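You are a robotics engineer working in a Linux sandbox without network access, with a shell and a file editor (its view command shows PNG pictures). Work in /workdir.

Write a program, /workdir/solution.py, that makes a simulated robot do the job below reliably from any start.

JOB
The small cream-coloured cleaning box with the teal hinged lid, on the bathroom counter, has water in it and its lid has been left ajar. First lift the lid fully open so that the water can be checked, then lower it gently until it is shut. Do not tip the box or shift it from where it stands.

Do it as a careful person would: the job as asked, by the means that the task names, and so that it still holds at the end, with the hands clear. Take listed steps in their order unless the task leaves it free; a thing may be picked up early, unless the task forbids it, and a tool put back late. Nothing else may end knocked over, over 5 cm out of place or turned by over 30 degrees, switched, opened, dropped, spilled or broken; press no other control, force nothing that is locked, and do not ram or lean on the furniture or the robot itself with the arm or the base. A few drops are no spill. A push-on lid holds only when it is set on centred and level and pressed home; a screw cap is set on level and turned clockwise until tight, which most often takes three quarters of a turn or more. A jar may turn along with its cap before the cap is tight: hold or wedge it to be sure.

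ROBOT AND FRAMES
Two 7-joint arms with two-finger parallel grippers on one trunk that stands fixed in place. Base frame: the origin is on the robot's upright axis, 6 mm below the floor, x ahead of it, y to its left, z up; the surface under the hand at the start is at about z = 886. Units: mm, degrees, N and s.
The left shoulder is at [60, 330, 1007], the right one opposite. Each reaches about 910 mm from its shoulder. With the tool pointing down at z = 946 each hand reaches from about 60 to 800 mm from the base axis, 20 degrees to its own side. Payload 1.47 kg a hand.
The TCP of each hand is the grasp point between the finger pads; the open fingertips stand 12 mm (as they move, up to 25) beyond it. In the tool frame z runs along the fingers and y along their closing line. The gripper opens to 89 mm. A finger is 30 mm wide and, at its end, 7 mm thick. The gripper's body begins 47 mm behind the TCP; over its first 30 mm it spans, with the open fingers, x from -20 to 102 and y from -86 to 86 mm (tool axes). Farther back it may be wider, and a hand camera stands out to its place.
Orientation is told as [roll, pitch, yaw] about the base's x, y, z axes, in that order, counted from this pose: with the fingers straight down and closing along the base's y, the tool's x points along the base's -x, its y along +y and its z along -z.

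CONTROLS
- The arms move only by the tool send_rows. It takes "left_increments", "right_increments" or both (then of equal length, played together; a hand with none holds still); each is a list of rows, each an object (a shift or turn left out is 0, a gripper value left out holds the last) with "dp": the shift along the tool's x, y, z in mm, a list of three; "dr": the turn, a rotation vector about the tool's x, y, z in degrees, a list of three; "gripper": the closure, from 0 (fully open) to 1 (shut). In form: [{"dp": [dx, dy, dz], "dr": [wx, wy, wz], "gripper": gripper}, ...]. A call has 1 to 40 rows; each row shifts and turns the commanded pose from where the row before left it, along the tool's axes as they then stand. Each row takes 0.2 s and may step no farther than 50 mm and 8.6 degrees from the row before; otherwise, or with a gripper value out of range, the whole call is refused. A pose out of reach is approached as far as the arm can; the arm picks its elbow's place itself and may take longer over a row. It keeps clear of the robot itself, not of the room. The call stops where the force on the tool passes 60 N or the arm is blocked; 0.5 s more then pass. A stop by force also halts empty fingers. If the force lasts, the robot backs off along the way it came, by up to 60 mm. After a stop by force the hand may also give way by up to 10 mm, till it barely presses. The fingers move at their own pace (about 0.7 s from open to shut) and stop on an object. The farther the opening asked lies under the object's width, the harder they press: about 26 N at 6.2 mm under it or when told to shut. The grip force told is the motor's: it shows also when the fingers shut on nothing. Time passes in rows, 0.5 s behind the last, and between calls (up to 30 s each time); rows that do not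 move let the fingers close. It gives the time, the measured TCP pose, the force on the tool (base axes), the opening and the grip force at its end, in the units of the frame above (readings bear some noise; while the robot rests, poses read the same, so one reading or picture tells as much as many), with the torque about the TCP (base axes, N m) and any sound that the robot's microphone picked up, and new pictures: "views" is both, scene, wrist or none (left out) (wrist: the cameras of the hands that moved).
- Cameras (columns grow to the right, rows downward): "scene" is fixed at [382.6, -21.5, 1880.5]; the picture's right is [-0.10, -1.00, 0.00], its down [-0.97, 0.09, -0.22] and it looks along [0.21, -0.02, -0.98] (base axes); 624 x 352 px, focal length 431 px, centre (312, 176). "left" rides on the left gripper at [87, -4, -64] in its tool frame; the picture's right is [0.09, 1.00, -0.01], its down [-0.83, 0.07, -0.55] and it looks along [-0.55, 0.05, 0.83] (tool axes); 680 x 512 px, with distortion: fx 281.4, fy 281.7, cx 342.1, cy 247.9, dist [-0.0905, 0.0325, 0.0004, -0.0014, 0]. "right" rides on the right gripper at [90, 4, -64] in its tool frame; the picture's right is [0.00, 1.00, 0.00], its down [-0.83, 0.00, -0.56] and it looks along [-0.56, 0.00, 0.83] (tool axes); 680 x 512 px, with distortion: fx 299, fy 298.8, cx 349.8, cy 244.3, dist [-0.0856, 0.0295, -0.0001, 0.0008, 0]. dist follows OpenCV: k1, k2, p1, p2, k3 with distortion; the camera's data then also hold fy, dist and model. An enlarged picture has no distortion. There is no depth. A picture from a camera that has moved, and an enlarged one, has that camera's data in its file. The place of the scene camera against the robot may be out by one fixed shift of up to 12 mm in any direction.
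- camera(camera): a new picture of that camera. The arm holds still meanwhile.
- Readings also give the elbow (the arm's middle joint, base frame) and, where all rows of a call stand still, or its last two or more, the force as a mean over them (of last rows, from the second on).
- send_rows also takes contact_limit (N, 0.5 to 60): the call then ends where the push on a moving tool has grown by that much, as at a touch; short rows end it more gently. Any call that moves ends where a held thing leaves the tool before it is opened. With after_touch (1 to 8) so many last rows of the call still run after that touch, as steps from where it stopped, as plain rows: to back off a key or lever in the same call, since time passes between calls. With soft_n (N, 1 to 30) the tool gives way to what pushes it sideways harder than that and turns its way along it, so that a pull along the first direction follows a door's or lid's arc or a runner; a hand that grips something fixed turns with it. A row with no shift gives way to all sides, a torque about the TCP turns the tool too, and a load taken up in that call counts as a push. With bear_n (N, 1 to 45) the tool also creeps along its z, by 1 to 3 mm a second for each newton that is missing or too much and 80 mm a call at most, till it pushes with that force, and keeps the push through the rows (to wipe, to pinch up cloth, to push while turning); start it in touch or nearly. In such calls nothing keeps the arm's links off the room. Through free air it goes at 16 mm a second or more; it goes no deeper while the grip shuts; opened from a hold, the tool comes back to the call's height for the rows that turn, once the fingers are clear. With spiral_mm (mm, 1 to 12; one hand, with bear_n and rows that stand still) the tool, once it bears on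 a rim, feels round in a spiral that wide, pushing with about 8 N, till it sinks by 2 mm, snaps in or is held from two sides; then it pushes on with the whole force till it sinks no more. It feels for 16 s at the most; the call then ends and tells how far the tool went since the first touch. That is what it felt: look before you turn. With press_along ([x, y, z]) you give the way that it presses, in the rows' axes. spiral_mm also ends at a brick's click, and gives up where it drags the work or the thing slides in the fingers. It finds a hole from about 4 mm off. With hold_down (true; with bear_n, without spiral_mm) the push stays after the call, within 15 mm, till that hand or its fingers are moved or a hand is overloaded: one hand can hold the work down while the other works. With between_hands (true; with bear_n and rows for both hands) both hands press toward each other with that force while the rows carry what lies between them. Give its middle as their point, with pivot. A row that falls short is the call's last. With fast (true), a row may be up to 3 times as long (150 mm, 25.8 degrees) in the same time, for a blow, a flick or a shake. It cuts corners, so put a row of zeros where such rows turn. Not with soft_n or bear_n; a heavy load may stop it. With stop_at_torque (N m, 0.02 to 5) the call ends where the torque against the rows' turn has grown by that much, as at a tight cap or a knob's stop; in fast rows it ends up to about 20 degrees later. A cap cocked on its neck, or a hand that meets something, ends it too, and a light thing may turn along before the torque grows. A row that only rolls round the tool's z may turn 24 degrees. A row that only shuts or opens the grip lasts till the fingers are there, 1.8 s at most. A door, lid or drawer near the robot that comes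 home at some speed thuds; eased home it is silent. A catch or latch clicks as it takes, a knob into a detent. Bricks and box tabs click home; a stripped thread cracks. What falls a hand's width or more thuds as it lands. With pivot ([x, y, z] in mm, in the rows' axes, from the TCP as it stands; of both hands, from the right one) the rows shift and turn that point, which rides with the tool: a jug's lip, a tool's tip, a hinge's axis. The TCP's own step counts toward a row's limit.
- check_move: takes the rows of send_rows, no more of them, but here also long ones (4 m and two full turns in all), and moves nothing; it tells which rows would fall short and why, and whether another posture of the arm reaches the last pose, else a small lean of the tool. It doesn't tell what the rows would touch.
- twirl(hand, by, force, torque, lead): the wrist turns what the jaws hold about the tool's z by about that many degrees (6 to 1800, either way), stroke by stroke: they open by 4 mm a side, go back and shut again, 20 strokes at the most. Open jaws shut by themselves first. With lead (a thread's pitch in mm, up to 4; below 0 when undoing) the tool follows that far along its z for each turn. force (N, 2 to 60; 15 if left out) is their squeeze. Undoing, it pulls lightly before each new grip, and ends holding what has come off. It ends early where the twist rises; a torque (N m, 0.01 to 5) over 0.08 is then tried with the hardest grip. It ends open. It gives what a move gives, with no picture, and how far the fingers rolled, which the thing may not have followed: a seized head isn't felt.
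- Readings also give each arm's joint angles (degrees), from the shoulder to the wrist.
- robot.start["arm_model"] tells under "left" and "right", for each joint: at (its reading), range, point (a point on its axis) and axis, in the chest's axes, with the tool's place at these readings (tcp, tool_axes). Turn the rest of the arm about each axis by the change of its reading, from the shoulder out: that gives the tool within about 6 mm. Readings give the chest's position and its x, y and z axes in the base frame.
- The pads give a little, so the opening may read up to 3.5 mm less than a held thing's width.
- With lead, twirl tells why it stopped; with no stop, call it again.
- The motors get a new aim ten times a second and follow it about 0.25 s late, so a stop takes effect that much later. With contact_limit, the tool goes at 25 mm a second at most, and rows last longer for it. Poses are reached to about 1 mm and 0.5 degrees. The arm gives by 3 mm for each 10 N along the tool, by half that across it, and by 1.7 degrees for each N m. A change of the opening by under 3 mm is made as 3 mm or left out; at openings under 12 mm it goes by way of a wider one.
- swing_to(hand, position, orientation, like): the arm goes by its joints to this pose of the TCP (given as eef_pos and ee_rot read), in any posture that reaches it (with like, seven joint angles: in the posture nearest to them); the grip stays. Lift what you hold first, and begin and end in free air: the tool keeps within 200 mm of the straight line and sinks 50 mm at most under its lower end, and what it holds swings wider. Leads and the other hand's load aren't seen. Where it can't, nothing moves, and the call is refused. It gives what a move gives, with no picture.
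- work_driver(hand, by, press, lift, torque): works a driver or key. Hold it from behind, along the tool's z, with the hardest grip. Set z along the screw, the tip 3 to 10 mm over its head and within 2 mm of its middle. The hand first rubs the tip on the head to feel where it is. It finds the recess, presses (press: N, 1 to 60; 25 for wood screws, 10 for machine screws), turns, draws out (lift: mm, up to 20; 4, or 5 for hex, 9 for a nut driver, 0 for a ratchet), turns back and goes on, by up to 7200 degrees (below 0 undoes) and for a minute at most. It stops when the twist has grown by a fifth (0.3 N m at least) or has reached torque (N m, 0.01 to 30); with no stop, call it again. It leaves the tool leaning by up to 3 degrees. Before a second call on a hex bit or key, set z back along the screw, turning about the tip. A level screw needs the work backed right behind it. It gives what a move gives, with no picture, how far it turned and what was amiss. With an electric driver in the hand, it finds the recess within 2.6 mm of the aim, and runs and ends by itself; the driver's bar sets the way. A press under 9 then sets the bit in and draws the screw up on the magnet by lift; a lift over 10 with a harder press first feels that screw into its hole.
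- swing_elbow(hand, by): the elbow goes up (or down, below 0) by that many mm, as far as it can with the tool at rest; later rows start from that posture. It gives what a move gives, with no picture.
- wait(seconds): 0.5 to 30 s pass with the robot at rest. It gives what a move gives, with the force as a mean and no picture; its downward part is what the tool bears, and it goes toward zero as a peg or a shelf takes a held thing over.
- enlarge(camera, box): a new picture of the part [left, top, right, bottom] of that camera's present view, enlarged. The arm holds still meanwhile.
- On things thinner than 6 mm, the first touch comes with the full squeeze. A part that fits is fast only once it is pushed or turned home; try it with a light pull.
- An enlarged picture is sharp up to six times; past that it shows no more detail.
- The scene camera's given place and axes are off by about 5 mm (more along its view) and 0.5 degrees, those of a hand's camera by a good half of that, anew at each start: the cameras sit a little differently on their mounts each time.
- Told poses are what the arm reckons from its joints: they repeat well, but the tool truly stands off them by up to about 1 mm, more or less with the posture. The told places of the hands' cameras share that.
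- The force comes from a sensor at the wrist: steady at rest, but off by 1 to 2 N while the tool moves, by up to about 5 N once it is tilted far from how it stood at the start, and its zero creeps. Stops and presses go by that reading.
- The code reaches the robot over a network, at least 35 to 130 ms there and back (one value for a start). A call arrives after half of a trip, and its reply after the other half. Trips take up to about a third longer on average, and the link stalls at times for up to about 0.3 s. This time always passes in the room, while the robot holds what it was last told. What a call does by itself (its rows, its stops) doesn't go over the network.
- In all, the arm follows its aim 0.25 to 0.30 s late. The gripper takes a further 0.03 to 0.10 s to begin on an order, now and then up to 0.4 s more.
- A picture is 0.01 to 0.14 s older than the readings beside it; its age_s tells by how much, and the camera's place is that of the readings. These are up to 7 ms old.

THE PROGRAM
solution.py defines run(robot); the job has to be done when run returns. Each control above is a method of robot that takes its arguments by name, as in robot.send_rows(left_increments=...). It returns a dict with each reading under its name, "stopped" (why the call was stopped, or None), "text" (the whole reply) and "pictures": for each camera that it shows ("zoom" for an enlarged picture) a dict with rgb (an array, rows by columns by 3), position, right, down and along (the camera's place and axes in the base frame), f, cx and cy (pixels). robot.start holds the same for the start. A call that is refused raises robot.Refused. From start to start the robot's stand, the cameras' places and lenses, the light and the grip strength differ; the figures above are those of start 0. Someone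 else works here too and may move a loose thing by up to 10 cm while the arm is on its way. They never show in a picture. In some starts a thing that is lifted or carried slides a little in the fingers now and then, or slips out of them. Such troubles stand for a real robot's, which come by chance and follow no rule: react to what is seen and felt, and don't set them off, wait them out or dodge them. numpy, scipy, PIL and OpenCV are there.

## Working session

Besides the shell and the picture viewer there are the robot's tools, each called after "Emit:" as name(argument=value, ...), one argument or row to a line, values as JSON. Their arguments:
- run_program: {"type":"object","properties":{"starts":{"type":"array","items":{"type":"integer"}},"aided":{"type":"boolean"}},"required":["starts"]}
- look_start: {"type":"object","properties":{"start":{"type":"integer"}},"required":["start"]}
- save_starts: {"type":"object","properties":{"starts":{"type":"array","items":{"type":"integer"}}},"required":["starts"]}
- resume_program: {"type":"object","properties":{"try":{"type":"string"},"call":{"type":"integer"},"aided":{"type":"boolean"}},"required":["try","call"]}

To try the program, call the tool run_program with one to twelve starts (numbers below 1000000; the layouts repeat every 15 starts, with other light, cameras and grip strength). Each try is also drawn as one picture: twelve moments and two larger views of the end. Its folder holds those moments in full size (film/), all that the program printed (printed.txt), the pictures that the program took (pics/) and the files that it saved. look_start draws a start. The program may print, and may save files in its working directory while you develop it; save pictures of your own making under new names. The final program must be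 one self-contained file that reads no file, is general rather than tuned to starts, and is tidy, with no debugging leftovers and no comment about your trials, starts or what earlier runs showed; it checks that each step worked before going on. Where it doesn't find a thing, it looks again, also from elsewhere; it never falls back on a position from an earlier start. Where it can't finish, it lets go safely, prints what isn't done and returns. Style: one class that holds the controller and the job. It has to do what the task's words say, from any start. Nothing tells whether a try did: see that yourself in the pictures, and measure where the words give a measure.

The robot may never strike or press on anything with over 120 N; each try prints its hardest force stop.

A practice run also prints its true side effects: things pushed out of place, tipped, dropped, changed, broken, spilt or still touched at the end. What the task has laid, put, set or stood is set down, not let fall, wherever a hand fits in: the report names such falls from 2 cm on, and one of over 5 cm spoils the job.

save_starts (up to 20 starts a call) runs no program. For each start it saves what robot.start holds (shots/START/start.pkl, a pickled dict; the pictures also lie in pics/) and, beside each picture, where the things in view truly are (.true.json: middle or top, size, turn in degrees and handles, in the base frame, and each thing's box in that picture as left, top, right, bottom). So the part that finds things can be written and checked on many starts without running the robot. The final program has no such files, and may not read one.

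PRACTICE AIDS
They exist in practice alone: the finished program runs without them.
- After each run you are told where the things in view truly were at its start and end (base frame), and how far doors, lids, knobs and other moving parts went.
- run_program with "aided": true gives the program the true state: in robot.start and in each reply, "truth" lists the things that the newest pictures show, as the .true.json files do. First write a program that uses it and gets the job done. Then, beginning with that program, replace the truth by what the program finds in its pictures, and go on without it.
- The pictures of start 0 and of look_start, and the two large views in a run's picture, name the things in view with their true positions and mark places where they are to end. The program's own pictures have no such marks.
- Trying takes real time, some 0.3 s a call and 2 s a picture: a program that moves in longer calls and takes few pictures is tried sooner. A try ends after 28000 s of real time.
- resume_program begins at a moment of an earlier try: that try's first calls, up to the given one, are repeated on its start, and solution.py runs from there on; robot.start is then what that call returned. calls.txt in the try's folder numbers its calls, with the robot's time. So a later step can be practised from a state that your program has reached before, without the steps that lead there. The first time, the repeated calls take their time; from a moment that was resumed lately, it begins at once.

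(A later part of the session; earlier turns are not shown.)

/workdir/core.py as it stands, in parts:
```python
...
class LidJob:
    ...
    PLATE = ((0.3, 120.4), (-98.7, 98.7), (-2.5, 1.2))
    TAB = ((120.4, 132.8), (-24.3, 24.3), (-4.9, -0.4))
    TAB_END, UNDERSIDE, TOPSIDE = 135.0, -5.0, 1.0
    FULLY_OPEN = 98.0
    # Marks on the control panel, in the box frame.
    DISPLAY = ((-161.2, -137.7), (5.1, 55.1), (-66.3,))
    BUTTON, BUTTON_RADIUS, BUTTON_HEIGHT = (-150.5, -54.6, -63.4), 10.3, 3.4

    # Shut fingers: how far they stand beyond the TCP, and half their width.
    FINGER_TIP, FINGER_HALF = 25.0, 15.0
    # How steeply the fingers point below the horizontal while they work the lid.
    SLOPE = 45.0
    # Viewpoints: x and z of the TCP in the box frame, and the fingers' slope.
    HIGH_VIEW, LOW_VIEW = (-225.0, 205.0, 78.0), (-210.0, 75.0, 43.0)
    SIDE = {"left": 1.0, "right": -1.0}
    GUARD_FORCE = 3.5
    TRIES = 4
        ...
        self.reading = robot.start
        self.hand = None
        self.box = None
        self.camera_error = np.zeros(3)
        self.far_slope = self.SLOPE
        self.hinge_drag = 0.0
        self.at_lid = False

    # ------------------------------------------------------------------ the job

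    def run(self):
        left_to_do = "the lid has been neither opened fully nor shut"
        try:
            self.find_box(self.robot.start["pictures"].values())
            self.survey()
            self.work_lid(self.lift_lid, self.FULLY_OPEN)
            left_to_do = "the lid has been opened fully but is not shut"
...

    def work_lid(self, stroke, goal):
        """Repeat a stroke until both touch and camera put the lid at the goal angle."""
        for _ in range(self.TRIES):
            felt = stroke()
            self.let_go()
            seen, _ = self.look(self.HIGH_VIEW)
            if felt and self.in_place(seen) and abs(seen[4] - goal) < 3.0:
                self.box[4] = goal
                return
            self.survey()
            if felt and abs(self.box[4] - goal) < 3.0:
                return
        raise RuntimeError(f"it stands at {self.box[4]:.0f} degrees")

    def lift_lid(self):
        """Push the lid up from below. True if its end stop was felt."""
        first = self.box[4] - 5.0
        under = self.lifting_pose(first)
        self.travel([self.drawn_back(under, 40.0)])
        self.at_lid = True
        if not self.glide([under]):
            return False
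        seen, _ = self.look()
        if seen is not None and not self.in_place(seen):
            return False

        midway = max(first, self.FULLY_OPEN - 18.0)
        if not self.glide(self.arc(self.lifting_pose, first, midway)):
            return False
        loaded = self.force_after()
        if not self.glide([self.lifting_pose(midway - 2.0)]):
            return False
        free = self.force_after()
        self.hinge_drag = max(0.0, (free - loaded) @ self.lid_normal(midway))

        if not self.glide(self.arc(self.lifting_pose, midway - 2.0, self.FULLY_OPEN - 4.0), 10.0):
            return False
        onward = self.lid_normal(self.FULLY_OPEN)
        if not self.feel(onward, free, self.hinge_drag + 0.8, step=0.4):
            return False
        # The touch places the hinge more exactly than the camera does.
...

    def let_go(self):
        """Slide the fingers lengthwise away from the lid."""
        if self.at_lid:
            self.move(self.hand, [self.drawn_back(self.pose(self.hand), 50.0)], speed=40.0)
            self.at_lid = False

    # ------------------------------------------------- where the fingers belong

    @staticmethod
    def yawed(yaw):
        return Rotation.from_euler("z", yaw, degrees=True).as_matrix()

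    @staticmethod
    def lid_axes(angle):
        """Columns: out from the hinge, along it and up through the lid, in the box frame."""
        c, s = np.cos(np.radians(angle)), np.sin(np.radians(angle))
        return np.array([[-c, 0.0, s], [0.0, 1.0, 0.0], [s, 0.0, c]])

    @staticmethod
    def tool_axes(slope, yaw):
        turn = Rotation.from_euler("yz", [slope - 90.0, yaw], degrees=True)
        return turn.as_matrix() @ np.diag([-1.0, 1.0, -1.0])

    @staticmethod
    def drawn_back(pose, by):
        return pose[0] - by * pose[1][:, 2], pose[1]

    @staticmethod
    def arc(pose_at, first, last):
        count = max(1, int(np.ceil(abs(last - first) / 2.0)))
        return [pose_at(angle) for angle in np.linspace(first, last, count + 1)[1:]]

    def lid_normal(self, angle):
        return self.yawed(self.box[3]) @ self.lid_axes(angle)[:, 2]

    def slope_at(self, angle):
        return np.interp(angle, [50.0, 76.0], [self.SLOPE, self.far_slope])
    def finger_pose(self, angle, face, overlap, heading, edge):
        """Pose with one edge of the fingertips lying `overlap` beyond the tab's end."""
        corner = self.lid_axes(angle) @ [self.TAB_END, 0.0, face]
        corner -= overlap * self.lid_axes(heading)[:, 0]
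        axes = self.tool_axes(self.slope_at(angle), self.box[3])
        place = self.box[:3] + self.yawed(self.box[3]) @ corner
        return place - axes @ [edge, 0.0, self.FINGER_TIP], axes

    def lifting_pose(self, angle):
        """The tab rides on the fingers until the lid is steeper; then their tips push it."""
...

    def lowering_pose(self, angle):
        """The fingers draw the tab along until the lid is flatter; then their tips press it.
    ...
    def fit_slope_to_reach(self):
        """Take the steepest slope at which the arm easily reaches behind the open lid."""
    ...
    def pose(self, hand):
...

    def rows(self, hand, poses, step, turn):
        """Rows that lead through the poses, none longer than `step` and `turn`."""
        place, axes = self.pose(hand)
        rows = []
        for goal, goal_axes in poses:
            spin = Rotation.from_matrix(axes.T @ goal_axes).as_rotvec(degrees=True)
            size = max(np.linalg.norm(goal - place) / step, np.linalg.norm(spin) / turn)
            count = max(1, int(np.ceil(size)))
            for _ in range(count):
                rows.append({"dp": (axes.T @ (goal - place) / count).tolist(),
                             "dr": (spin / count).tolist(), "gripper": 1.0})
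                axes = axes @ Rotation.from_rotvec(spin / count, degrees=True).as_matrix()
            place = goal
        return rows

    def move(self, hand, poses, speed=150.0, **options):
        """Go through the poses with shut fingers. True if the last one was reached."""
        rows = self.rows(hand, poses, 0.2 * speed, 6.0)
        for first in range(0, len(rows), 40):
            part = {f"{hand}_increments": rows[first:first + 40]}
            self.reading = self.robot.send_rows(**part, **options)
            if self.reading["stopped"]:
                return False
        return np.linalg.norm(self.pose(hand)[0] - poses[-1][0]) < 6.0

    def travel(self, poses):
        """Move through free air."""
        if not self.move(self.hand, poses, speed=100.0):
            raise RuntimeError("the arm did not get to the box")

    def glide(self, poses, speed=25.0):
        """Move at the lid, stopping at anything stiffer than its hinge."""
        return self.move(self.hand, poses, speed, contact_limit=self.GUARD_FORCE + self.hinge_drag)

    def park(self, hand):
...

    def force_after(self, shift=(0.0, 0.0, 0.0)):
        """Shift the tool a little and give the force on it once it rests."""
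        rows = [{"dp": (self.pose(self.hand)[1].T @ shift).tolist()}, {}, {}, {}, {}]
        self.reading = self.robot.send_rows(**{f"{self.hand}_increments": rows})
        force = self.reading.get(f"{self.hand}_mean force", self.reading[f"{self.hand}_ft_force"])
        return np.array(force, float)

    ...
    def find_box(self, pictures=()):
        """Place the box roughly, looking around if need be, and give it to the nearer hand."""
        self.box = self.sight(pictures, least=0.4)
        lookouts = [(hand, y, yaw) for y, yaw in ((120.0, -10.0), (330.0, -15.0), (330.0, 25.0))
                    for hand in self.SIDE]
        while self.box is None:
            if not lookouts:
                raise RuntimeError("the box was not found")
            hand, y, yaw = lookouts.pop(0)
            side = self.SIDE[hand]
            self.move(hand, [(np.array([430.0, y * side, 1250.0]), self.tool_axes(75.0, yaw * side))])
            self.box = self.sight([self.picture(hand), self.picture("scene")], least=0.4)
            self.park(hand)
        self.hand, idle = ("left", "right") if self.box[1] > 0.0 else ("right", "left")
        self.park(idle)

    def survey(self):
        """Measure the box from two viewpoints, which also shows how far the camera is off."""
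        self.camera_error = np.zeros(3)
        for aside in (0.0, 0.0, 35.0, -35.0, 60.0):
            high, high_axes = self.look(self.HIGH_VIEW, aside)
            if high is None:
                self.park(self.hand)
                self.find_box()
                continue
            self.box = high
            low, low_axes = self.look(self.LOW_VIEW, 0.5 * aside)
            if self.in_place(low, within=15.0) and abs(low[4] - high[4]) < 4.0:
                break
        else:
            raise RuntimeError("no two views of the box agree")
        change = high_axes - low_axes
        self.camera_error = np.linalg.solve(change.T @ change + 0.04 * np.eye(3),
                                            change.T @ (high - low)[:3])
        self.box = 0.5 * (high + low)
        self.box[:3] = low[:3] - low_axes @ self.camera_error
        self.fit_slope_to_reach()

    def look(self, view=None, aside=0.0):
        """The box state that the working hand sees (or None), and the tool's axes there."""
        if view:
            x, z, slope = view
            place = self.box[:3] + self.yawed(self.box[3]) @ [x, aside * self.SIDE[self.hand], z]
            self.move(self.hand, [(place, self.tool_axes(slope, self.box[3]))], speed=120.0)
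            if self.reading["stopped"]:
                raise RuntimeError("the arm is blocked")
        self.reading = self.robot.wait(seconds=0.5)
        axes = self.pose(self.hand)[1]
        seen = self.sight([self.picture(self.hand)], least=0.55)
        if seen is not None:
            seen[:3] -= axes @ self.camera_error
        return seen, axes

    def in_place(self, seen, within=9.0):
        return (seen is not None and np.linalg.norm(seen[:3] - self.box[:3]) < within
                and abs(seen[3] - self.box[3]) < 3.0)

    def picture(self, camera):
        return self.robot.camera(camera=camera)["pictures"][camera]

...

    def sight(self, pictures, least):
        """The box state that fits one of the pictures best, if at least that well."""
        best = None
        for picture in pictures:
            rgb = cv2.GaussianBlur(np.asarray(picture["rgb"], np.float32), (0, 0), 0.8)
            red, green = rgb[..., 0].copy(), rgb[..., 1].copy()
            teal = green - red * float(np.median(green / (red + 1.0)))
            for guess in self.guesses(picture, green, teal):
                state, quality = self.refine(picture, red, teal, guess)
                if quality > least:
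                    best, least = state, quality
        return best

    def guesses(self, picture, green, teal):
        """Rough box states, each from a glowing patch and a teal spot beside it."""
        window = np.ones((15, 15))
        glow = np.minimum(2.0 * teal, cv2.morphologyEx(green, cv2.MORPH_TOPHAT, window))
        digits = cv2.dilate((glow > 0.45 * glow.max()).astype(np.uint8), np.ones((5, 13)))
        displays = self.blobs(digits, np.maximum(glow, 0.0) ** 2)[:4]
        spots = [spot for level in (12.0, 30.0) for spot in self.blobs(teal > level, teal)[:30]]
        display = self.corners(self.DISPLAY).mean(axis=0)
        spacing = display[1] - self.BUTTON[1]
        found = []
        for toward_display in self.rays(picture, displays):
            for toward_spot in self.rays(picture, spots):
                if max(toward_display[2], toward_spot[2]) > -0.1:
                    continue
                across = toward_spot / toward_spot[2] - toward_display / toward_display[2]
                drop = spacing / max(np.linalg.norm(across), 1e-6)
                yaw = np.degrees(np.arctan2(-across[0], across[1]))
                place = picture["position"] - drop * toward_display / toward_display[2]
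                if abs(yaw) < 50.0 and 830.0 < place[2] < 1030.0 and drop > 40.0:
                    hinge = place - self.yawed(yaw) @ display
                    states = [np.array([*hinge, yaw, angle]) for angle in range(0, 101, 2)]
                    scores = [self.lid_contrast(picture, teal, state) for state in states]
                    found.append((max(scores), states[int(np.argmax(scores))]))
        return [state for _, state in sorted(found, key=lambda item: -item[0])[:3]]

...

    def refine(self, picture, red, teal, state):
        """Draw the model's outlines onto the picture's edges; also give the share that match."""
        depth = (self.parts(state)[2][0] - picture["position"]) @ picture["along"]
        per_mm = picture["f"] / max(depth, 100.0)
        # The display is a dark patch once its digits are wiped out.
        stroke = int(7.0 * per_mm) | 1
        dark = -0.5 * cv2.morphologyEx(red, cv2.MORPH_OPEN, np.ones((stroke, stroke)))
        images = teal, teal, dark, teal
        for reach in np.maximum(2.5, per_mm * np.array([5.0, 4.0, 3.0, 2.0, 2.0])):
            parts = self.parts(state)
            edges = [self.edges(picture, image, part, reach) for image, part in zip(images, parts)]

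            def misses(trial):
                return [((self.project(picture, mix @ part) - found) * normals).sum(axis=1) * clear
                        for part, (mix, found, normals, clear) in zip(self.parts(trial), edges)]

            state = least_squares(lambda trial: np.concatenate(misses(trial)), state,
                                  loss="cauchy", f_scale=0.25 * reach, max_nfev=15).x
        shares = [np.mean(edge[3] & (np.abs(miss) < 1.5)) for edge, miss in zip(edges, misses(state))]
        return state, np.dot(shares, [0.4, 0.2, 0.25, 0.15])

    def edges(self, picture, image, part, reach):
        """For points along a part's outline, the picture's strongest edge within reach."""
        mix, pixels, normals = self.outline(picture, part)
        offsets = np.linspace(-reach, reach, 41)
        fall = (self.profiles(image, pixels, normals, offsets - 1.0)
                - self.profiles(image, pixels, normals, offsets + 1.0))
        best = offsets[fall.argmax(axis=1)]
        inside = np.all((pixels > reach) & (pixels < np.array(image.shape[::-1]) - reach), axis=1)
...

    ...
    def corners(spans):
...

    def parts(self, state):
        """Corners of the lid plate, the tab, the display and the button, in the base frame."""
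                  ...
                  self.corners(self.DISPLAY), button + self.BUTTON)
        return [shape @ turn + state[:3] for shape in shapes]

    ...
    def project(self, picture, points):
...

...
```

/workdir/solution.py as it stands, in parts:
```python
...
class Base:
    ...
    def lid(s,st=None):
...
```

```bash
cd /workdir && cp core.py core_v1.py && python3 - <<'EOF'
s=open('core.py').read()
def between(a,b,new):
    global s
    i=s.index(a); k=s.index(b,i); s=s[:i]+new+s[k:]

between('    # Shut fingers: how far','    # ------------------------------------------------------------------ the job','''    # The end of an open finger, in the tool frame.
    OPEN_FINGER = ((-16.3, 13.6), (45.5, 53.0), (-4.0, 13.0))
    # Shut fingers: how far they stand beyond the TCP, and half their width.
    FINGER_TIP, FINGER_HALF = 25.0, 15.0
    # How steeply the fingers point below the horizontal while they work the lid.
    SLOPE = 45.0
    # The viewpoint: x and z of the TCP in the box frame, and the fingers' slope.
    VIEW = (-205.0, 195.0, 80.0)
    # The push that stops each attempt at a stroke; a harder one could slide the box.
    GUARDS = (2.0, 2.5, 3.0, 3.5)
    SIDE = {"left": 1.0, "right": -1.0}

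    def __init__(self, robot):
        self.robot = robot
        self.reading = robot.start
        self.hand = None
        self.box = None
        self.scale = 1.0
        self.camera_error = np.zeros(3)
        self.far_slope = self.SLOPE
        self.guard = self.GUARDS[0]
        self.at_lid = False

''')
between('    def work_lid(','    def let_go(','''    def work_lid(self, stroke, goal):
        """Repeat a stroke until both touch and camera put the lid at the goal angle."""
        for self.guard in self.GUARDS:
            felt = stroke()
            self.let_go()
            self.survey()
            if felt and abs(self.box[4] - goal) < 2.5:
                self.box[4] = goal
                return
        raise RuntimeError(f"it stands at {self.box[4]:.0f} degrees")

    def lift_lid(self):
        """Reach under the tab and push the lid up. True if its end stop was felt."""
        first = min(self.box[4], self.FULLY_OPEN) - 4.0
        place, axes = self.lifting_pose(first)
        under = place + np.interp(first, [0.0, 16.0], [0.0, 14.0]) * axes[:, 0], axes
        midway = max(first, self.FULLY_OPEN - 18.0)
        if not (self.approach(under) and self.glide([under, (place, axes)])
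                and self.glide(self.arc(self.lifting_pose, first, midway))):
            return False

        # Easing off the lid shows how much of the push is only the hinge's drag.
        loaded = self.force_after()
        if not self.glide([self.lifting_pose(midway - 2.0)]):
            return False
        free = self.force_after()
        drag = max(0.0, (free - loaded) @ self.lid_normal(midway))

        last_arc = self.arc(self.lifting_pose, midway - 2.0, self.FULLY_OPEN - 4.0)
        return (self.glide(last_arc, speed=10.0)
                and self.feel(self.lid_normal(self.FULLY_OPEN), free, drag + 0.8, step=0.4))

    def lower_lid(self):
        """Reach over the tab and bring the lid down slowly. True if its seat was felt."""
        first = self.box[4] + 5.5
        place, axes = self.lowering_pose(first)
        over = place + 20.0 * self.lid_normal(first - 90.0), axes
        nearly = min(first, 12.0)
        return (self.approach(over) and self.glide([over, (place, axes)])
                and self.glide(self.arc(self.lowering_pose, first, nearly))
                and self.glide(self.arc(self.lowering_pose, nearly, 3.0), speed=6.0)
                and self.feel(-self.lid_normal(0.0), self.force_after(), 2.5, step=0.7))

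    def approach(self, pose):
        """Stop short of a pose and, if the box is still where it was, shut the fingers."""
        if not self.move(self.hand, [self.drawn_back(pose, 50.0)], speed=100.0):
            return False
        if not self.still_in_place():
            return False
        self.set_fingers(shut=True)
        self.at_lid = True
        return True

''')
s=s.replace("corner = self.lid_axes(angle) @ [self.TAB_END, 0.0, face]","corner = self.scale * self.lid_axes(angle) @ [self.TAB_END, 0.0, face]")
s=s.replace('''"dr": (spin / count).tolist(), "gripper": 1.0})''','''"dr": (spin / count).tolist()})''')
s=s.replace('"""Go through the poses with shut fingers. True','"""Go through the poses. True')
between('    def travel(','    def glide(','')
s=s.replace("contact_limit=self.GUARD_FORCE + self.hinge_drag)","contact_limit=self.guard)")
s=s.replace('''    def force_after(''','''    def set_fingers(self, shut):
        rows = [{"gripper": float(shut)}]
        self.reading = self.robot.send_rows(**{f"{self.hand}_increments": rows})
        width = self.reading[f"{self.hand}_width"]
        if width > 6.0 if shut else width < 83.0:
            raise RuntimeError("the fingers are blocked")

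    def force_after(''')
between('    def survey(','    def picture(','''    def survey(self):
        """Measure the box from two sides, which gives its size as well as its place."""
        for aside, higher in ((70.0, 0.0), (70.0, 0.0), (50.0, 50.0), (60.0, -25.0), (90.0, 80.0)):
            views = [self.look(side * aside, higher) for side in (1.0, -1.0)]
            if None in views:
                self.park(self.hand)
                self.find_box()
                continue
            states, eyes = (np.array(column) for column in zip(*views))
            sightlines = states[:, :3] - eyes
            parallax = sightlines[1] - sightlines[0]
            growth = (eyes[0] - eyes[1]) @ parallax / (parallax @ parallax)
            self.box = states[1].copy()
            states[:, :3] = eyes + growth * sightlines
            if np.ptp(states, axis=0).max() < 4.0 and abs(self.scale * growth - 1.0) < 0.12:
                self.box, self.scale = states.mean(axis=0), self.scale * growth
                self.fit_slope_to_reach()
                return
        raise RuntimeError("no two views of the box agree")

    def look(self, aside, higher):
        """The box state that the hand sees from the viewpoint and its camera's place, or None."""
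        x, z, slope = self.VIEW
        offset = [x, aside * self.SIDE[self.hand], z + higher]
        place = self.box[:3] + self.yawed(self.box[3]) @ offset
        self.move(self.hand, [(place, self.tool_axes(slope, self.box[3]))], speed=120.0)
        if self.reading["stopped"]:
            raise RuntimeError("the arm is blocked")
        picture = self.hand_picture()
        state = self.sight([picture], least=0.45)
        return None if state is None else (state, picture["position"])

    def still_in_place(self):
        """Whether at least two parts of the box show where they are taken to be."""
        picture = self.hand_picture()
        shift, shares = self.match(picture, lambda by: [part + by for part in self.parts(self.box)],
                                   np.zeros(3))
        return np.linalg.norm(shift) < 8.0 and sorted(shares)[-2] > 0.4

    def hand_picture(self):
        """A picture past the open fingers, whose tips tell where the camera really sits."""
        self.set_fingers(shut=False)
        picture = self.picture(self.hand)
        place, axes = self.pose(self.hand)
        ends = [self.corners(self.OPEN_FINGER) * [1.0, side, 1.0] for side in (1.0, -1.0)]
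        dark = -30.0 * np.log(self.channels(picture)[1] + 10.0)
        shift, shares = self.fit(picture, (dark, dark), (20.0, 12.0, 6.0, 3.0, 3.0),
                                 lambda by: [place + (end + by) @ axes.T for end in ends], np.zeros(3))
        if min(shares) > 0.45 and np.linalg.norm(shift) < 12.0:
            self.camera_error = shift
        return dict(picture, position=picture["position"] - axes @ self.camera_error)

''')
s=s.replace('''else ("right", "left")
        self.park(idle)''','''else ("right", "left")
        self.camera_error = np.zeros(3)
        self.park(idle)''')
between('    def sight(','        window = np.ones','''    @staticmethod
    def channels(picture):
        """The picture's red, its green, and how much more teal than usual each pixel is."""
        red, green, _ = cv2.split(cv2.GaussianBlur(np.float32(picture["rgb"]), (0, 0), 0.8))
        return red, green, green - red * float(np.median(green / (red + 1.0)))

    def sight(self, pictures, least):
        """The box state that fits one of the pictures best, if at least that well."""
        best = None
        for picture in pictures:
            for guess in self.guesses(picture):
                state, shares = self.match(picture, self.parts, guess)
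                quality = np.dot(shares, [0.4, 0.2, 0.25, 0.15])
                if quality > least:
                    best, least = state, quality
        return best

    def guesses(self, picture):
        """Rough box states, each from a glowing patch and a teal spot beside it."""
        _, green, teal = self.channels(picture)
''')
s=s.replace('''        display = self.corners(self.DISPLAY).mean(axis=0)
        spacing = display[1] - self.BUTTON[1]
''','''        display = self.scale * self.corners(self.DISPLAY).mean(axis=0)
        spacing = display[1] - self.scale * self.BUTTON[1]
''')
between('    def refine(','    def edges(','''    def match(self, picture, shapes, values):
        """Fit the parts of the box, as `shapes(values)` places them, to a picture."""
        red, _, teal = self.channels(picture)
        depth = (shapes(values)[2][0] - picture["position"]) @ picture["along"]
        per_mm = picture["f"] / max(depth, 150.0)
        # The display is a dark patch once its digits are wiped out.
        stroke = int(7.0 * per_mm) | 1
        dark = -0.5 * cv2.morphologyEx(red, cv2.MORPH_OPEN, np.ones((stroke, stroke)))
        reaches = np.maximum(2.5, per_mm * np.array([5.0, 4.0, 3.0, 2.0, 2.0]))
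        return self.fit(picture, (teal, teal, dark, teal), reaches, shapes, values)

    def fit(self, picture, images, reaches, shapes, values):
        """The values that draw each shape's outline onto its image's edges, and the shares hit."""
        for reach in reaches:
            edges = [self.edges(picture, image, part, reach)
                     for image, part in zip(images, shapes(values))]

            def misses(trial):
                return [((self.project(picture, mix @ part) - found) * normals).sum(axis=1) * clear
                        for part, (mix, found, normals, clear) in zip(shapes(trial), edges)]

            values = least_squares(lambda trial: np.concatenate(misses(trial)), values,
                                   loss="cauchy", f_scale=0.25 * reach, max_nfev=15).x
        hits = [edge[3] & (np.abs(miss) < 1.5) for edge, miss in zip(edges, misses(values))]
        return values, [hit.mean() for hit in hits]

''')
s=s.replace("return [shape @ turn + state[:3] for shape in shapes]","return [self.scale * shape @ turn + state[:3] for shape in shapes]")
open('core.py','w').write(s)
EOF
cat > dev.py <<'EOF'


import pickle
np.set_printoptions(suppress=True, precision=1, linewidth=200)
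class Dev(LidJob):
    n=0; T=None; log=[]
    def say(s,*a): open('log.txt','a').write(' '.join(map(str,a))+'\n')
    def truth(s,r):
        for l in r.get('truth') or []:
            if l['name']=='ultrasonic cleaner lid':
                s.T=np.array([*l['pivot'],np.degrees(np.arctan2(-l['axis'][0],l['axis'][1])),l['now']])
    def err(s,b): return b if b is None or s.T is None else b-s.T
    def picture(s,c):
        r=s.robot.camera(camera=c); s.truth(r); p=r['pictures'][c]; s.n+=1
        pickle.dump(dict(p,T=s.T,axes=s.pose(s.hand)[1] if s.hand else None,tcp=s.pose(s.hand)[0] if s.hand else None),open(f'v{s.n}.pkl','wb')); return p
    def fit(s,*a):
        r=super().fit(*a); s.last=(r[0],np.round(np.array(r[1])*100))
        if len(r[1])==4: s.q.append(round(float(np.dot(r[1],[.4,.2,.25,.15])),2))
        else: s.say('  fing',*s.last)
        return r
    def sight(s,*a,**k):
        s.q=[]; b=super().sight(*a,**k); s.say('sight',s.n,max(s.q,default=0),b,'err',s.err(b)); return b
    def still_in_place(s):
        ok=super().still_in_place(); s.say('INPLACE',ok,*s.last); return ok
    def survey(s):
        super().survey(); s.say('SURVEY',s.err(s.box),'scale',round(s.scale,4),'slope',s.far_slope,s.hand,s.reading['clock'])
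    def move(s,hand,poses,*a,**k):
        ok=super().move(hand,poses,*a,**k)
        if not ok: s.say('MOVE FAILED',s.reading['stopped'],s.pose(hand)[0]-poses[-1][0],s.reading[hand+'_joint angles'],s.reading[hand+'_ft_force'])
        else: s.say('  mv',s.reading['clock'],s.pose(hand)[0]-poses[-1][0],s.reading[hand+'_joint angles'],s.reading[hand+'_elbow'],s.reading[hand+'_ft_force'])
        s.odd(); return ok
    def odd(s):
        for l in s.reading['text'].split('\n'):
            if not l.startswith(('left','right','chest','clock')): s.say('TEXT',l)
    def force_after(s,*a):
        f=super().force_after(*a); s.log.append((f,s.pose(s.hand)[0])); s.odd(); return f
    def feel(s,d,free,th,step):
        s.log=[]; p=s.pose(s.hand)[0]; ok=super().feel(d,free,th,step)
        s.say('FEEL',ok,round(th,2),np.array([(free-f)@d for f,_ in s.log]),'went',round((s.log[-1][1]-p)@d,1))
        if s.T is not None:
            r=s.robot.camera(camera=s.hand)
            s.say('TRUE',[(x.get('now'),x.get('pivot'),x.get('tilt'),x.get('foot_top_z')) for x in r['truth'] if x['name'] in('ultrasonic cleaner','ultrasonic cleaner lid')])
        return ok
def run(robot):
    d=Dev(robot); d.truth(robot.start); d.run()
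EOF
cat core.py dev.py > solution.py; python3 -c "import solution"; cat tv.py
```

```text
import pickle,json,os,time,sys,numpy as np,types
from core import LidJob
np.set_printoptions(suppress=True,precision=1,linewidth=200)
class J(LidJob):
    def refine(s,*a):
        r=super().refine(*a); s.q.append(round(float(r[1]),2)); return r
j=J(types.SimpleNamespace(start=None))
for s in sorted(map(int,os.listdir('shots'))):
    if len(sys.argv)>1 and s<int(sys.argv[1]): continue
    d=pickle.load(open(f'shots/{s}/start.pkl','rb'))
    l=[x for x in json.load(open(f'shots/{s}/pics/000_scene.true.json'))['things'] if x['name']=='ultrasonic cleaner lid'][0]
    T=np.array([*l['pivot'],np.degrees(np.arctan2(-l['axis'][0],l['axis'][1])),l['now']])
    out=[]; t=time.process_time()
    for c,p in d['pictures'].items():
        j.q=[]; b=j.sight([p],0.0)
        out.append(f"{c[0]} {max(j.q,default=0):.2f} "+('-' if b is None else '%3.0f %2.0f %3.0f'%(np.linalg.norm((b-T)[:3]),*(b-T)[3:])))
    print(s,' | '.join(out),round(time.process_time()-t,1),set(p.get('model') for p in d['pictures'].values())-{None,'radial'} or '')
```

Emit:
run_program(
  starts=[0,7,6],
  aided=true,
)

```text
start 0: the program ran to its end; ended at 132 s after 75 calls; force stops 0; side effects: none; picture: runs/010_start0/film.png
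truly, at the start (base frame, mm): ultrasonic cleaner lid middle [632.0, -42.0, 1021.0], turned to 25.0 degrees (shut 0.0, open 98.0); dental retainer middle [472.0, 101.0, 890.0], turned -13.0 degrees; ultrasonic cleaner start button middle [539.0, -93.0, 933.0], slid to -0.0 (shut 0.0, open 3.0); spectacles middle [452.0, -42.0, 906.0], turned -79.0 degrees; silver bangle middle [469.0, -202.0, 890.0], turned -6.0 degrees; tablet middle [409.0, -310.0, 892.0], turned -151.0 degrees; ultraviolet steriliser start button middle [567.0, 176.0, 918.0], slid to -0.0 (shut 0.0, open 3.0); tablet middle [434.0, -301.0, 892.0], turned -43.0 degrees; pill dish middle [425.0, -310.0, 891.0], turned -43.0 degrees; toothbrush middle [487.0, 234.0, 894.0], turned -95.0 degrees; tablet middle [429.0, -325.0, 892.0], turned 65.0 degrees; facial steamer switch middle [548.0, -312.0, 930.0], slid to 0.0 (shut 0.0, open 12.0); toothbrush middle [522.0, 273.0, 894.0], turned -90.0 degrees; ultraviolet steriliser plug middle [745.0, 124.0, 1041.0], turned -92.0 degrees; ultrasonic cleaner plug middle [732.0, -186.0, 1041.0], turned -92.0 degrees; steriliser lid middle [635.0, 258.0, 935.0], turned to -0.0 degrees (shut 0.0, open 100.0)
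truly, at the end (base frame, mm): ultrasonic cleaner lid middle [627.0, -42.0, 995.0], turned to -0.0 degrees (shut 0.0, open 98.0); tablet middle [409.0, -310.0, 892.0], turned -151.0 degrees; tablet middle [429.0, -325.0, 892.0], turned 65.0 degrees; pill dish middle [425.0, -310.0, 891.0], turned -43.0 degrees; tablet middle [434.0, -301.0, 892.0], turned -43.0 degrees; rinsing cup middle [474.0, -462.0, 923.0], turned 57.0 degrees; facial steamer switch middle [548.0, -312.0, 930.0], slid to 0.0 (shut 0.0, open 12.0); toothbrush head middle [663.0, 467.0, 1093.0], turned -92.0 degrees; tooth mug middle [520.0, 463.0, 931.0], turned -2.0 degrees; toothbrush middle [487.0, 234.0, 894.0], turned -95.0 degrees; silver bangle middle [469.0, -202.0, 890.0], turned -6.0 degrees; toothbrush middle [522.0, 273.0, 894.0], turned -90.0 degrees; electric toothbrush button middle [649.0, 468.0, 1013.0], slid to -0.0 (shut 0.0, open 3.0); facial steamer middle [602.0, -301.0, 971.0], turned -92.0 degrees; ultraviolet steriliser start button middle [567.0, 176.0, 918.0], slid to -0.0 (shut 0.0, open 3.0)
truly, parts that move: ultrasonic cleaner lid turns from 0 (shut) to 98 (open) degrees: 25 at the start, -0 to 98 on the way, -0 at the end; ultrasonic cleaner start button slides from 0 (shut) to 3 (open) mm: -0 at the start, -0 to -0 on the way, -0 at the end; ultraviolet steriliser start button slides from 0 (shut) to 3 (open) mm: -0 at the start, -0 to -0 on the way, -0 at the end; facial steamer switch slides from 0 (shut) to 12 (open) mm: 0 at the start, 0 to 0 on the way, 0 at the end; steriliser lid turns from 0 (shut) to 100 (open) degrees: -0 at the start, -0 to -0 on the way, -0 at the end; face wash bottle flip lid turns from 0 (shut) to 150 (open) degrees: -0 at the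 start, -0 to -0 on the way, -0 at the end; heat guard spray pump slides from 0 (shut) to 6 (open) mm: -0 at the start, -0 to -0 on the way, -0 at the end; hand lotion pump bottle pump slides from 0 (shut) to 12 (open) mm: -0 at the start, -0 to -0 on the way, -0 at the end
Done: the lid was opened fully and is now shut.

start 7: the program ran to its end; ended at 129 s after 70 calls; force stops 0; side effects: none; picture: runs/010_start7/film.png
truly, at the start (base frame, mm): ultrasonic cleaner lid middle [698.0, 135.0, 1008.0], turned to 25.0 degrees (shut 0.0, open 98.0); face mist spray pump middle [499.0, 330.0, 1048.0], slid to -0.0 (shut 0.0, open 6.0); face mist spray middle [499.0, 330.0, 948.0], turned 47.0 degrees; tablet middle [549.0, -159.0, 879.0], turned -123.0 degrees; spectacles middle [485.0, 104.0, 894.0], turned -114.0 degrees; tablet middle [568.0, -139.0, 879.0], turned -15.0 degrees; pill dish middle [564.0, -153.0, 879.0], turned -15.0 degrees; tablet middle [574.0, -164.0, 879.0], turned 93.0 degrees; silver bangle middle [581.0, -34.0, 877.0], turned 6.0 degrees; ultrasonic cleaner start button middle [613.0, 70.0, 920.0], slid to -0.0 (shut 0.0, open 3.0); dental retainer middle [494.0, 228.0, 877.0], turned 6.0 degrees; facial steamer switch middle [653.0, -146.0, 917.0], slid to 0.0 (shut 0.0, open 12.0); rinsing cup middle [578.0, -274.0, 911.0], turned 18.0 degrees; toothbrush middle [449.0, 389.0, 880.0], turned -94.0 degrees
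truly, at the end (base frame, mm): ultrasonic cleaner lid middle [693.0, 134.0, 982.0], turned to -0.0 degrees (shut 0.0, open 98.0); face mist spray pump middle [499.0, 330.0, 1048.0], slid to -0.0 (shut 0.0, open 6.0); face mist spray middle [499.0, 330.0, 948.0], turned 47.0 degrees; toothbrush middle [449.0, 389.0, 880.0], turned -94.0 degrees; dental retainer middle [494.0, 228.0, 877.0], turned 6.0 degrees; rinsing cup middle [578.0, -274.0, 911.0], turned 18.0 degrees
truly, parts that move: ultrasonic cleaner lid turns from 0 (shut) to 98 (open) degrees: 25 at the start, -0 to 98 on the way, -0 at the end; face mist spray pump slides from 0 (shut) to 6 (open) mm: -0 at the start, -0 to -0 on the way, -0 at the end; ultrasonic cleaner start button slides from 0 (shut) to 3 (open) mm: -0 at the start, -0 to -0 on the way, -0 at the end; facial steamer switch slides from 0 (shut) to 12 (open) mm: 0 at the start, 0 to 0 on the way, 0 at the end; ultraviolet steriliser start button slides from 0 (shut) to 3 (open) mm: -0 at the start, -0 to -0 on the way, -0 at the end; face wash bottle flip lid turns from 0 (shut) to 150 (open) degrees: -0 at the start, -0 to -0 on the way, -0 at the end; steriliser lid turns from 0 (shut) to 100 (open) degrees: -0 at the start, -0 to -0 on the way, -0 at the end; heat guard spray pump slides from 0 (shut) to 6 (open) mm: -0 at the start, -0 to -0 on the way, -0 at the end
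Done: the lid was opened fully and is now shut.

start 6: the program ran to its end; ended at 154 s after 91 calls; force stops 0; side effects: none; picture: runs/010_start6/film.png
truly, at the start (base frame, mm): ultrasonic cleaner lid middle [703.0, 89.0, 1021.0], turned to 25.0 degrees (shut 0.0, open 98.0); dental retainer middle [499.0, 174.0, 890.0], turned 29.0 degrees; spectacles middle [506.0, 35.0, 906.0], turned -65.0 degrees; toothbrush middle [473.0, 381.0, 894.0], turned -67.0 degrees
truly, at the end (base frame, mm): ultrasonic cleaner lid middle [698.0, 88.0, 995.0], turned to -0.0 degrees (shut 0.0, open 98.0); rinsing cup middle [532.0, -305.0, 926.0], turned 21.0 degrees; toothbrush middle [473.0, 381.0, 894.0], turned -67.0 degrees; toothbrush middle [552.0, 386.0, 894.0], turned -83.0 degrees; dental retainer middle [499.0, 174.0, 890.0], turned 29.0 degrees; ultraviolet steriliser start button middle [609.0, 296.0, 918.0], slid to -0.0 (shut 0.0, open 3.0)
truly, parts that move: ultrasonic cleaner lid turns from 0 (shut) to 98 (open) degrees: 25 at the start, -0 to 98 on the way, -0 at the end; ultrasonic cleaner start button slides from 0 (shut) to 3 (open) mm: -0 at the start, -0 to -0 on the way, -0 at the end; ultraviolet steriliser start button slides from 0 (shut) to 3 (open) mm: -0 at the start, -0 to -0 on the way, -0 at the end; steriliser lid turns from 0 (shut) to 100 (open) degrees: -0 at the start, -0 to -0 on the way, -0 at the end; facial steamer switch slides from 0 (shut) to 12 (open) mm: 0 at the start, 0 to 0 on the way, 0 at the end; face wash bottle flip lid turns from 0 (shut) to 150 (open) degrees: -0 at the start, -0 to -0 on the way, -0 at the end; make-up wipe pack lid turns from 0 (shut) to 140 (open) degrees: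 -0 at the start, -0 to -0 on the way, -0 at the end; heat guard spray pump slides from 0 (shut) to 6 (open) mm: -0 at the start, -0 to -0 on the way, -0 at the end
Done: the lid was opened fully and is now shut.
```

```bash
cd /workdir && for s in 0 7 6; do echo == $s; grep -v "^  mv" runs/010_start$s/log.txt; done; grep "^  mv" runs/010_start6/log.txt
```

```text
== 0
sight 0 0.95 [691.6 -49.1 998.4  -2.   25.2] err [ 1.6 -5.1  1.4  0.3  0.2]
  fing [-7.1 -2.4  3.6] [63. 65.]
sight 1 0.92 [689.4 -44.9 999.1  -2.7  24.8] err [-0.6 -0.9  2.1 -0.4 -0.2]
  fing [-7.  -2.2  3.4] [63. 65.]
sight 2 0.75 [690.2 -43.4 998.5  -2.5  24.6] err [ 0.2  0.6  1.5 -0.2 -0.4]
SURVEY [ 3.2 -0.3 -0.9 -0.3 -0.3] scale 1.011 slope 45.0 right 9.0
  fing [-7.5 -1.8  3.9] [63. 65.]
INPLACE True [-0.7 -0.2  1. ] [24. 46. 90. 85.]
FEEL True 0.97 [0.1 0.3 0.2 0.2 0.2 0.1 0.1 0.3 0.2 0.2 0.3 0.2 0.4 0.3 0.2 2.1] went 5.3
TRUE [(98.0, [690.0, -44.0, 997.0], None, None), (None, None, 0, [886.0, 991.0])]
  fing [-7.4 -1.8  4. ] [63. 67.]
sight 4 0.88 [693.8 -44.1 995.4  -2.6  97.8] err [ 3.8 -0.1 -1.6 -0.3 -0.2]
  fing [-7.6 -2.   4. ] [63. 67.]
sight 5 0.87 [693.3 -44.8 995.2  -2.4  98.1] err [ 3.3 -0.8 -1.8 -0.2  0.1]
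SURVEY [ 1.9 -0.3 -0.4 -0.2 -0.1] scale 1.0057 slope 45.0 right 68.5
  fing [-7.7 -2.5  4.3] [63. 65.]
INPLACE True [-2.9  0.9  0.2] [45. 97.  0.  0.]
TEXT heard: thud
FEEL True 2.5 [ 0.  -0.  -0.1 -0.1 -0.1 -0.1 -0.1 -0.1 -0.   0.9  2.5  3.9] went 6.7
TRUE [(-0.0, [690.0, -44.0, 997.0], None, None), (None, None, 0, [886.0, 991.0])]
  fing [-7.4 -2.1  3.7] [63. 65.]
sight 7 0.96 [690.8 -44.7 997.4  -2.6   0.2] err [ 0.8 -0.7  0.4 -0.3  0.2]
  fing [-7.1 -2.3  4.3] [63. 65.]
sight 8 0.89 [691.7 -44.7 996.7  -2.6  -0. ] err [ 1.7 -0.7 -0.3 -0.3 -0. ]
SURVEY [ 1.4 -0.7 -0.1 -0.3  0.1] scale 1.0063 slope 45.0 right 128.0
== 7
sight 0 0.96 [761.5 134.3 987.8   5.9  23.9] err [ 6.5 -5.7  3.8  0.1 -1.1]
  fing [ 1.6  3.8 -3.3] [65. 63.]
sight 1 0.89 [753.2 140.9 984.7   6.3  25.1] err [-1.8  0.9  0.7  0.5  0.1]
  fing [ 1.9  4.  -3. ] [67. 65.]
sight 2 0.85 [753.7 138.9 984.1   5.9  25. ] err [-1.3 -1.1  0.1  0.1 -0. ]
SURVEY [ 2.7  0.6 -3.3  0.3  0. ] scale 1.015 slope 45.0 left 11.4
  fing [ 1.8  4.  -3.2] [65. 63.]
INPLACE True [1.4 0.1 2.3] [26. 50. 89. 84.]
FEEL True 1.12 [-0.   0.2  0.2  0.2  0.2  0.2  0.2  0.2  0.2  0.2  0.   0.   0.1  1.5] went 4.9
TRUE [(98.0, [755.0, 140.0, 984.0], None, None), (None, None, 0, [873.0, 978.0])]
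  fing [ 2.1  3.8 -2.9] [65. 63.]
sight 4 0.86 [759.  140.2 979.5   6.4  98.4] err [ 4.   0.2 -4.5  0.6  0.4]
  fing [ 1.7  4.  -3.3] [65. 65.]
sight 5 0.88 [758.4 141.7 979.    6.1  98.3] err [ 3.4  1.7 -5.   0.3  0.3]
SURVEY [ 0.6  0.6 -2.2  0.5  0.3] scale 1.0045 slope 45.0 left 70.3
  fing [ 1.5  3.8 -3. ] [65. 61.]
INPLACE True [-2.  -1.3  2.2] [42. 78.  0.  0.]
TEXT heard: thud
FEEL True 2.5 [-0.1 -0.1 -0.  -0.1 -0.   0.4  0.4  2.5  4.1] went 4.8
TRUE [(-0.0, [755.0, 140.0, 984.0], None, None), (None, None, 0, [873.0, 978.0])]
  fing [ 1.3  3.7 -2.3] [65. 63.]
sight 7 0.94 [754.1 140.2 983.3   6.1   0.5] err [-0.9  0.2 -0.7  0.4  0.5]
  fing [ 1.3  4.1 -2.8] [67. 65.]
sight 8 0.95 [753.8 139.7 982.7   6.    0.5] err [-1.2 -0.3 -1.3  0.2  0.5]
SURVEY [-0.1  0.1 -1.8  0.3  0.5] scale 1.0078 slope 45.0 left 124.6
== 6
sight 0 0.94 [ 765.9   93.4 1015.6    5.6   24.7] err [ 5.9 -0.6 18.6  0.4 -0.3]
  fing [-4.  -1.5  3.3] [65. 62.]
sight 1 0.88 [759.8  94.3 998.6   5.4  24.6] err [-0.2  0.3  1.6  0.2 -0.4]
MOVE FAILED None [-2.  21.4 -0.9] [41.6, 41.1, -36.5, 19.6, 21.5, 113.4, -149.3] [-0.2, -0.1, -0.2]
  fing [-4.2 -1.9  3.7] [65. 64.]
sight 2 0.89 [760.   93.7 997.9   5.2  24.7] err [ 0.  -0.3  0.9  0.1 -0.3]
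SURVEY [ 1.5  0.1 -0.2  0.2 -0.3] scale 1.0053 slope 45.0 left 11.9
  fing [-4.3 -1.5  3.6] [65. 62.]
INPLACE True [-0.4  0.2  0.1] [23. 43. 92. 89.]
FEEL True 0.84 [-0.1  0.1  0.1 -0.   0.2  0.2  0.2  0.  -0.  -0.   0.1  0.1  0.1  0.1  0.3  0.1 -0.   1.4] went 6.1
TRUE [(98.0, [760.0, 94.0, 997.0], None, None), (None, None, 0, [886.0, 991.0])]
  fing [-4.6 -1.3  4.3] [65. 64.]
sight 4 0.86 [762.1  93.7 995.6   5.4  98.6] err [ 2.1 -0.3 -1.4  0.2  0.6]
  fing [-4.4 -1.7  4.1] [65. 64.]
sight 5 0.87 [762.2  94.2 995.3   5.3  97.7] err [ 2.2  0.2 -1.7  0.2 -0.3]
SURVEY [ 1.1 -0.2 -0.7  0.2  0.2] scale 1.0018 slope 45.0 left 73.6
  fing [-4.7 -1.4  4. ] [65. 62.]
INPLACE True [-2.1 -0.6  0.8] [44. 92.  0.  0.]
MOVE FAILED stopped in row 6 (left hand): the force on the tool changed by as much as was asked; the commanded pose now lies on the row's line, as far along as the tool got [137.9  12.3  96.3] [49.2, 38.5, -45.3, 63.1, 10.6, 45.2, -157.8] [-0.1, 0.2, -0.3]
TEXT stopped in row 6 (left hand): the force on the tool changed by as much as was asked; the commanded pose now lies on the row's line, as far along as the tool got
  fing [-4.3 -1.5  4.1] [65. 64.]
sight 7 0.86 [761.   93.8 996.5   5.4  97.7] err [ 1.  -0.2 -0.5  0.2  0.4]
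  fing [-3.9 -1.6  3.9] [67. 62.]
sight 8 0.88 [761.7  93.9 995.8   5.2  97.8] err [ 1.7 -0.1 -1.2  0.1  0.5]
SURVEY [ 1.2 -0.2 -0.7  0.2  0.4] scale 1.0011 slope 45.0 left 96.9
  fing [-4.2 -1.5  3.8] [65. 64.]
INPLACE True [-2.6 -0.5  1.1] [44. 92.  0.  0.]
TEXT heard: thud
FEEL True 2.5 [-0.1  0.   0.   0.   0.1  0.1  0.2 -0.   0.6  1.8  2.9] went 6.6
TRUE [(-0.0, [760.0, 94.0, 997.0], None, None), (None, None, 0, [886.0, 991.0])]
  fing [-4.2 -1.8  3.8] [65. 64.]
sight 10 0.94 [760.   93.8 997.3   5.3   0.1] err [ 0.  -0.2  0.3  0.1  0.1]
MOVE FAILED None [-4.  38.4 -0. ] [175.6, -38.0, -100.4, 50.6, -50.6, 109.0, -125.8] [-0.3, 0.0, -0.3]
  fing [-4.4 -1.5  3.8] [65. 64.]
sight 11 0.93 [759.5  93.8 997.4   5.3   0.2] err [-0.5 -0.2  0.4  0.1  0.2]
SURVEY [-0.5 -0.2  0.6  0.1  0.2] scale 1.0002 slope 42.0 left 150.2
  mv 2.9 [ 0.2  0.  -0.4] [33.7, -39.5, -14.3, 101.0, -13.2, 107.6, -163.3] [-55.1, -421.9, 1264.9] [0.2, 0.4, 0.1]
  mv 6.5 [-0.3 -0.5  0.7] [57.7, 12.7, -43.6, 66.4, 5.1, 95.1, -158.1] [144.9, 262.9, 1284.0] [-0.1, -0.2, -0.6]
  mv 15.0 [ 0.  -0.6 -0.5] [87.1, -4.4, -53.7, 119.6, -53.6, 37.2, -105.3] [103.1, 324.0, 1302.0] [-0.8, 0.0, -0.2]
  mv 20.6 [-0.3 -0.1  0.4] [84.0, 9.2, -58.8, 116.7, -39.8, 24.4, -114.8] [112.0, 261.9, 1291.9] [-0.3, -0.2, -0.1]
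  mv 27.2 [0.4 0.1 0.1] [62.4, 20.7, -45.0, 91.6, -10.9, 33.9, -143.3] [157.1, 224.9, 1268.0] [-0.7, -0.5, 0.0]
  mv 29.7 [-0.4  0.2 -0.4] [64.2, 19.9, -46.3, 93.4, -13.0, 32.8, -140.9] [152.1, 226.1, 1269.9] [-0.5, -0.2, -0.5]
  mv 35.3 [ 0.4 -0.8  0.3] [56.4, 25.3, -41.5, 85.4, -6.7, 34.3, -146.7] [178.0, 215.9, 1254.8] [-0.2, 0.2, 0.0]
  mv 66.8 [0.6 0.7 0.1] [62.5, 19.8, -45.4, 86.9, -9.7, 39.0, -145.5] [154.9, 228.0, 1270.0] [-0.8, 0.0, -0.7]
  mv 69.0 [-0.9 -0.5 -0.6] [58.9, 7.7, -40.5, 75.1, 0.6, 89.6, -155.8] [129.8, 279.8, 1292.2] [0.0, 0.1, -0.1]
  mv 72.8 [1.1 0.3 0.4] [49.3, 36.1, -36.8, 33.9, 17.2, 105.6, -148.8] [218.0, 193.9, 1218.9] [-0.5, 0.0, 0.3]
  mv 79.7 [-0.7  0.   0.3] [48.2, 35.9, -44.2, 57.5, 8.6, 51.9, -157.4] [221.9, 204.1, 1222.1] [-0.5, -0.1, -0.1]
  mv 85.9 [ 0.2  0.6 -0. ] [45.3, 41.9, -43.7, 57.6, 12.9, 46.6, -159.4] [242.9, 196.0, 1200.0] [-0.2, 0.2, -0.7]
  mv 89.6 [-0.4  0.5 -0.3] [55.7, 31.4, -48.0, 68.6, 5.7, 47.1, -155.7] [195.1, 200.9, 1239.1] [-0.1, 0.2, -0.4]
  mv 92.2 [ 0.1  0.8 -0.3] [63.6, 8.3, -46.6, 75.2, 2.6, 89.5, -157.0] [128.9, 276.8, 1292.2] [0.2, 0.9, 0.3]
  mv 96.1 [ 1.   0.6 -0.3] [50.6, 36.7, -40.7, 33.9, 19.7, 106.1, -149.4] [218.1, 192.1, 1218.2] [-0.1, 0.2, -0.6]
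  mv 100.3 [-0.6 -0.7  1.6] [49.6, 36.9, -47.5, 57.0, 12.0, 52.5, -159.0] [222.0, 199.0, 1219.9] [-0.3, 0.0, 0.0]
  mv 106.3 [-0.1  0.   0.2] [47.6, 42.4, -47.4, 58.8, 16.0, 45.8, -160.4] [239.9, 190.9, 1199.0] [-0.4, -0.1, -0.4]
  mv 117.8 [-0.9  0.4  0.4] [93.5, 21.3, -72.9, 112.2, -8.3, 22.7, -139.2] [102.9, 206.0, 1273.9] [-0.5, -0.2, 0.0]
  mv 121.6 [ 0.7 -0.2  0.8] [92.9, 22.9, -72.2, 114.2, -6.5, 19.6, -139.3] [103.0, 199.0, 1271.1] [-0.2, 0.2, -0.1]
  mv 143.2 [ 0.1  1.2 -2.2] [112.6, 20.0, -89.5, 118.0, -10.4, 23.5, -136.3] [70.0, 217.0, 1281.9] [-0.5, 0.1, -0.2]
  mv 145.4 [ 0.2 -1.1  0.9] [144.4, -17.8, -104.5, 72.8, -24.2, 94.5, -140.3] [173.0, 348.0, 1281.9] [-0.3, 0.4, 0.2]
  mv 154.1 [ 0.1  0.5 -0.6] [93.9, -56.7, -24.3, 96.9, -39.5, 127.5, -127.9] [97.0, 547.1, 1208.0] [-0.3, -0.1, 0.0]
```

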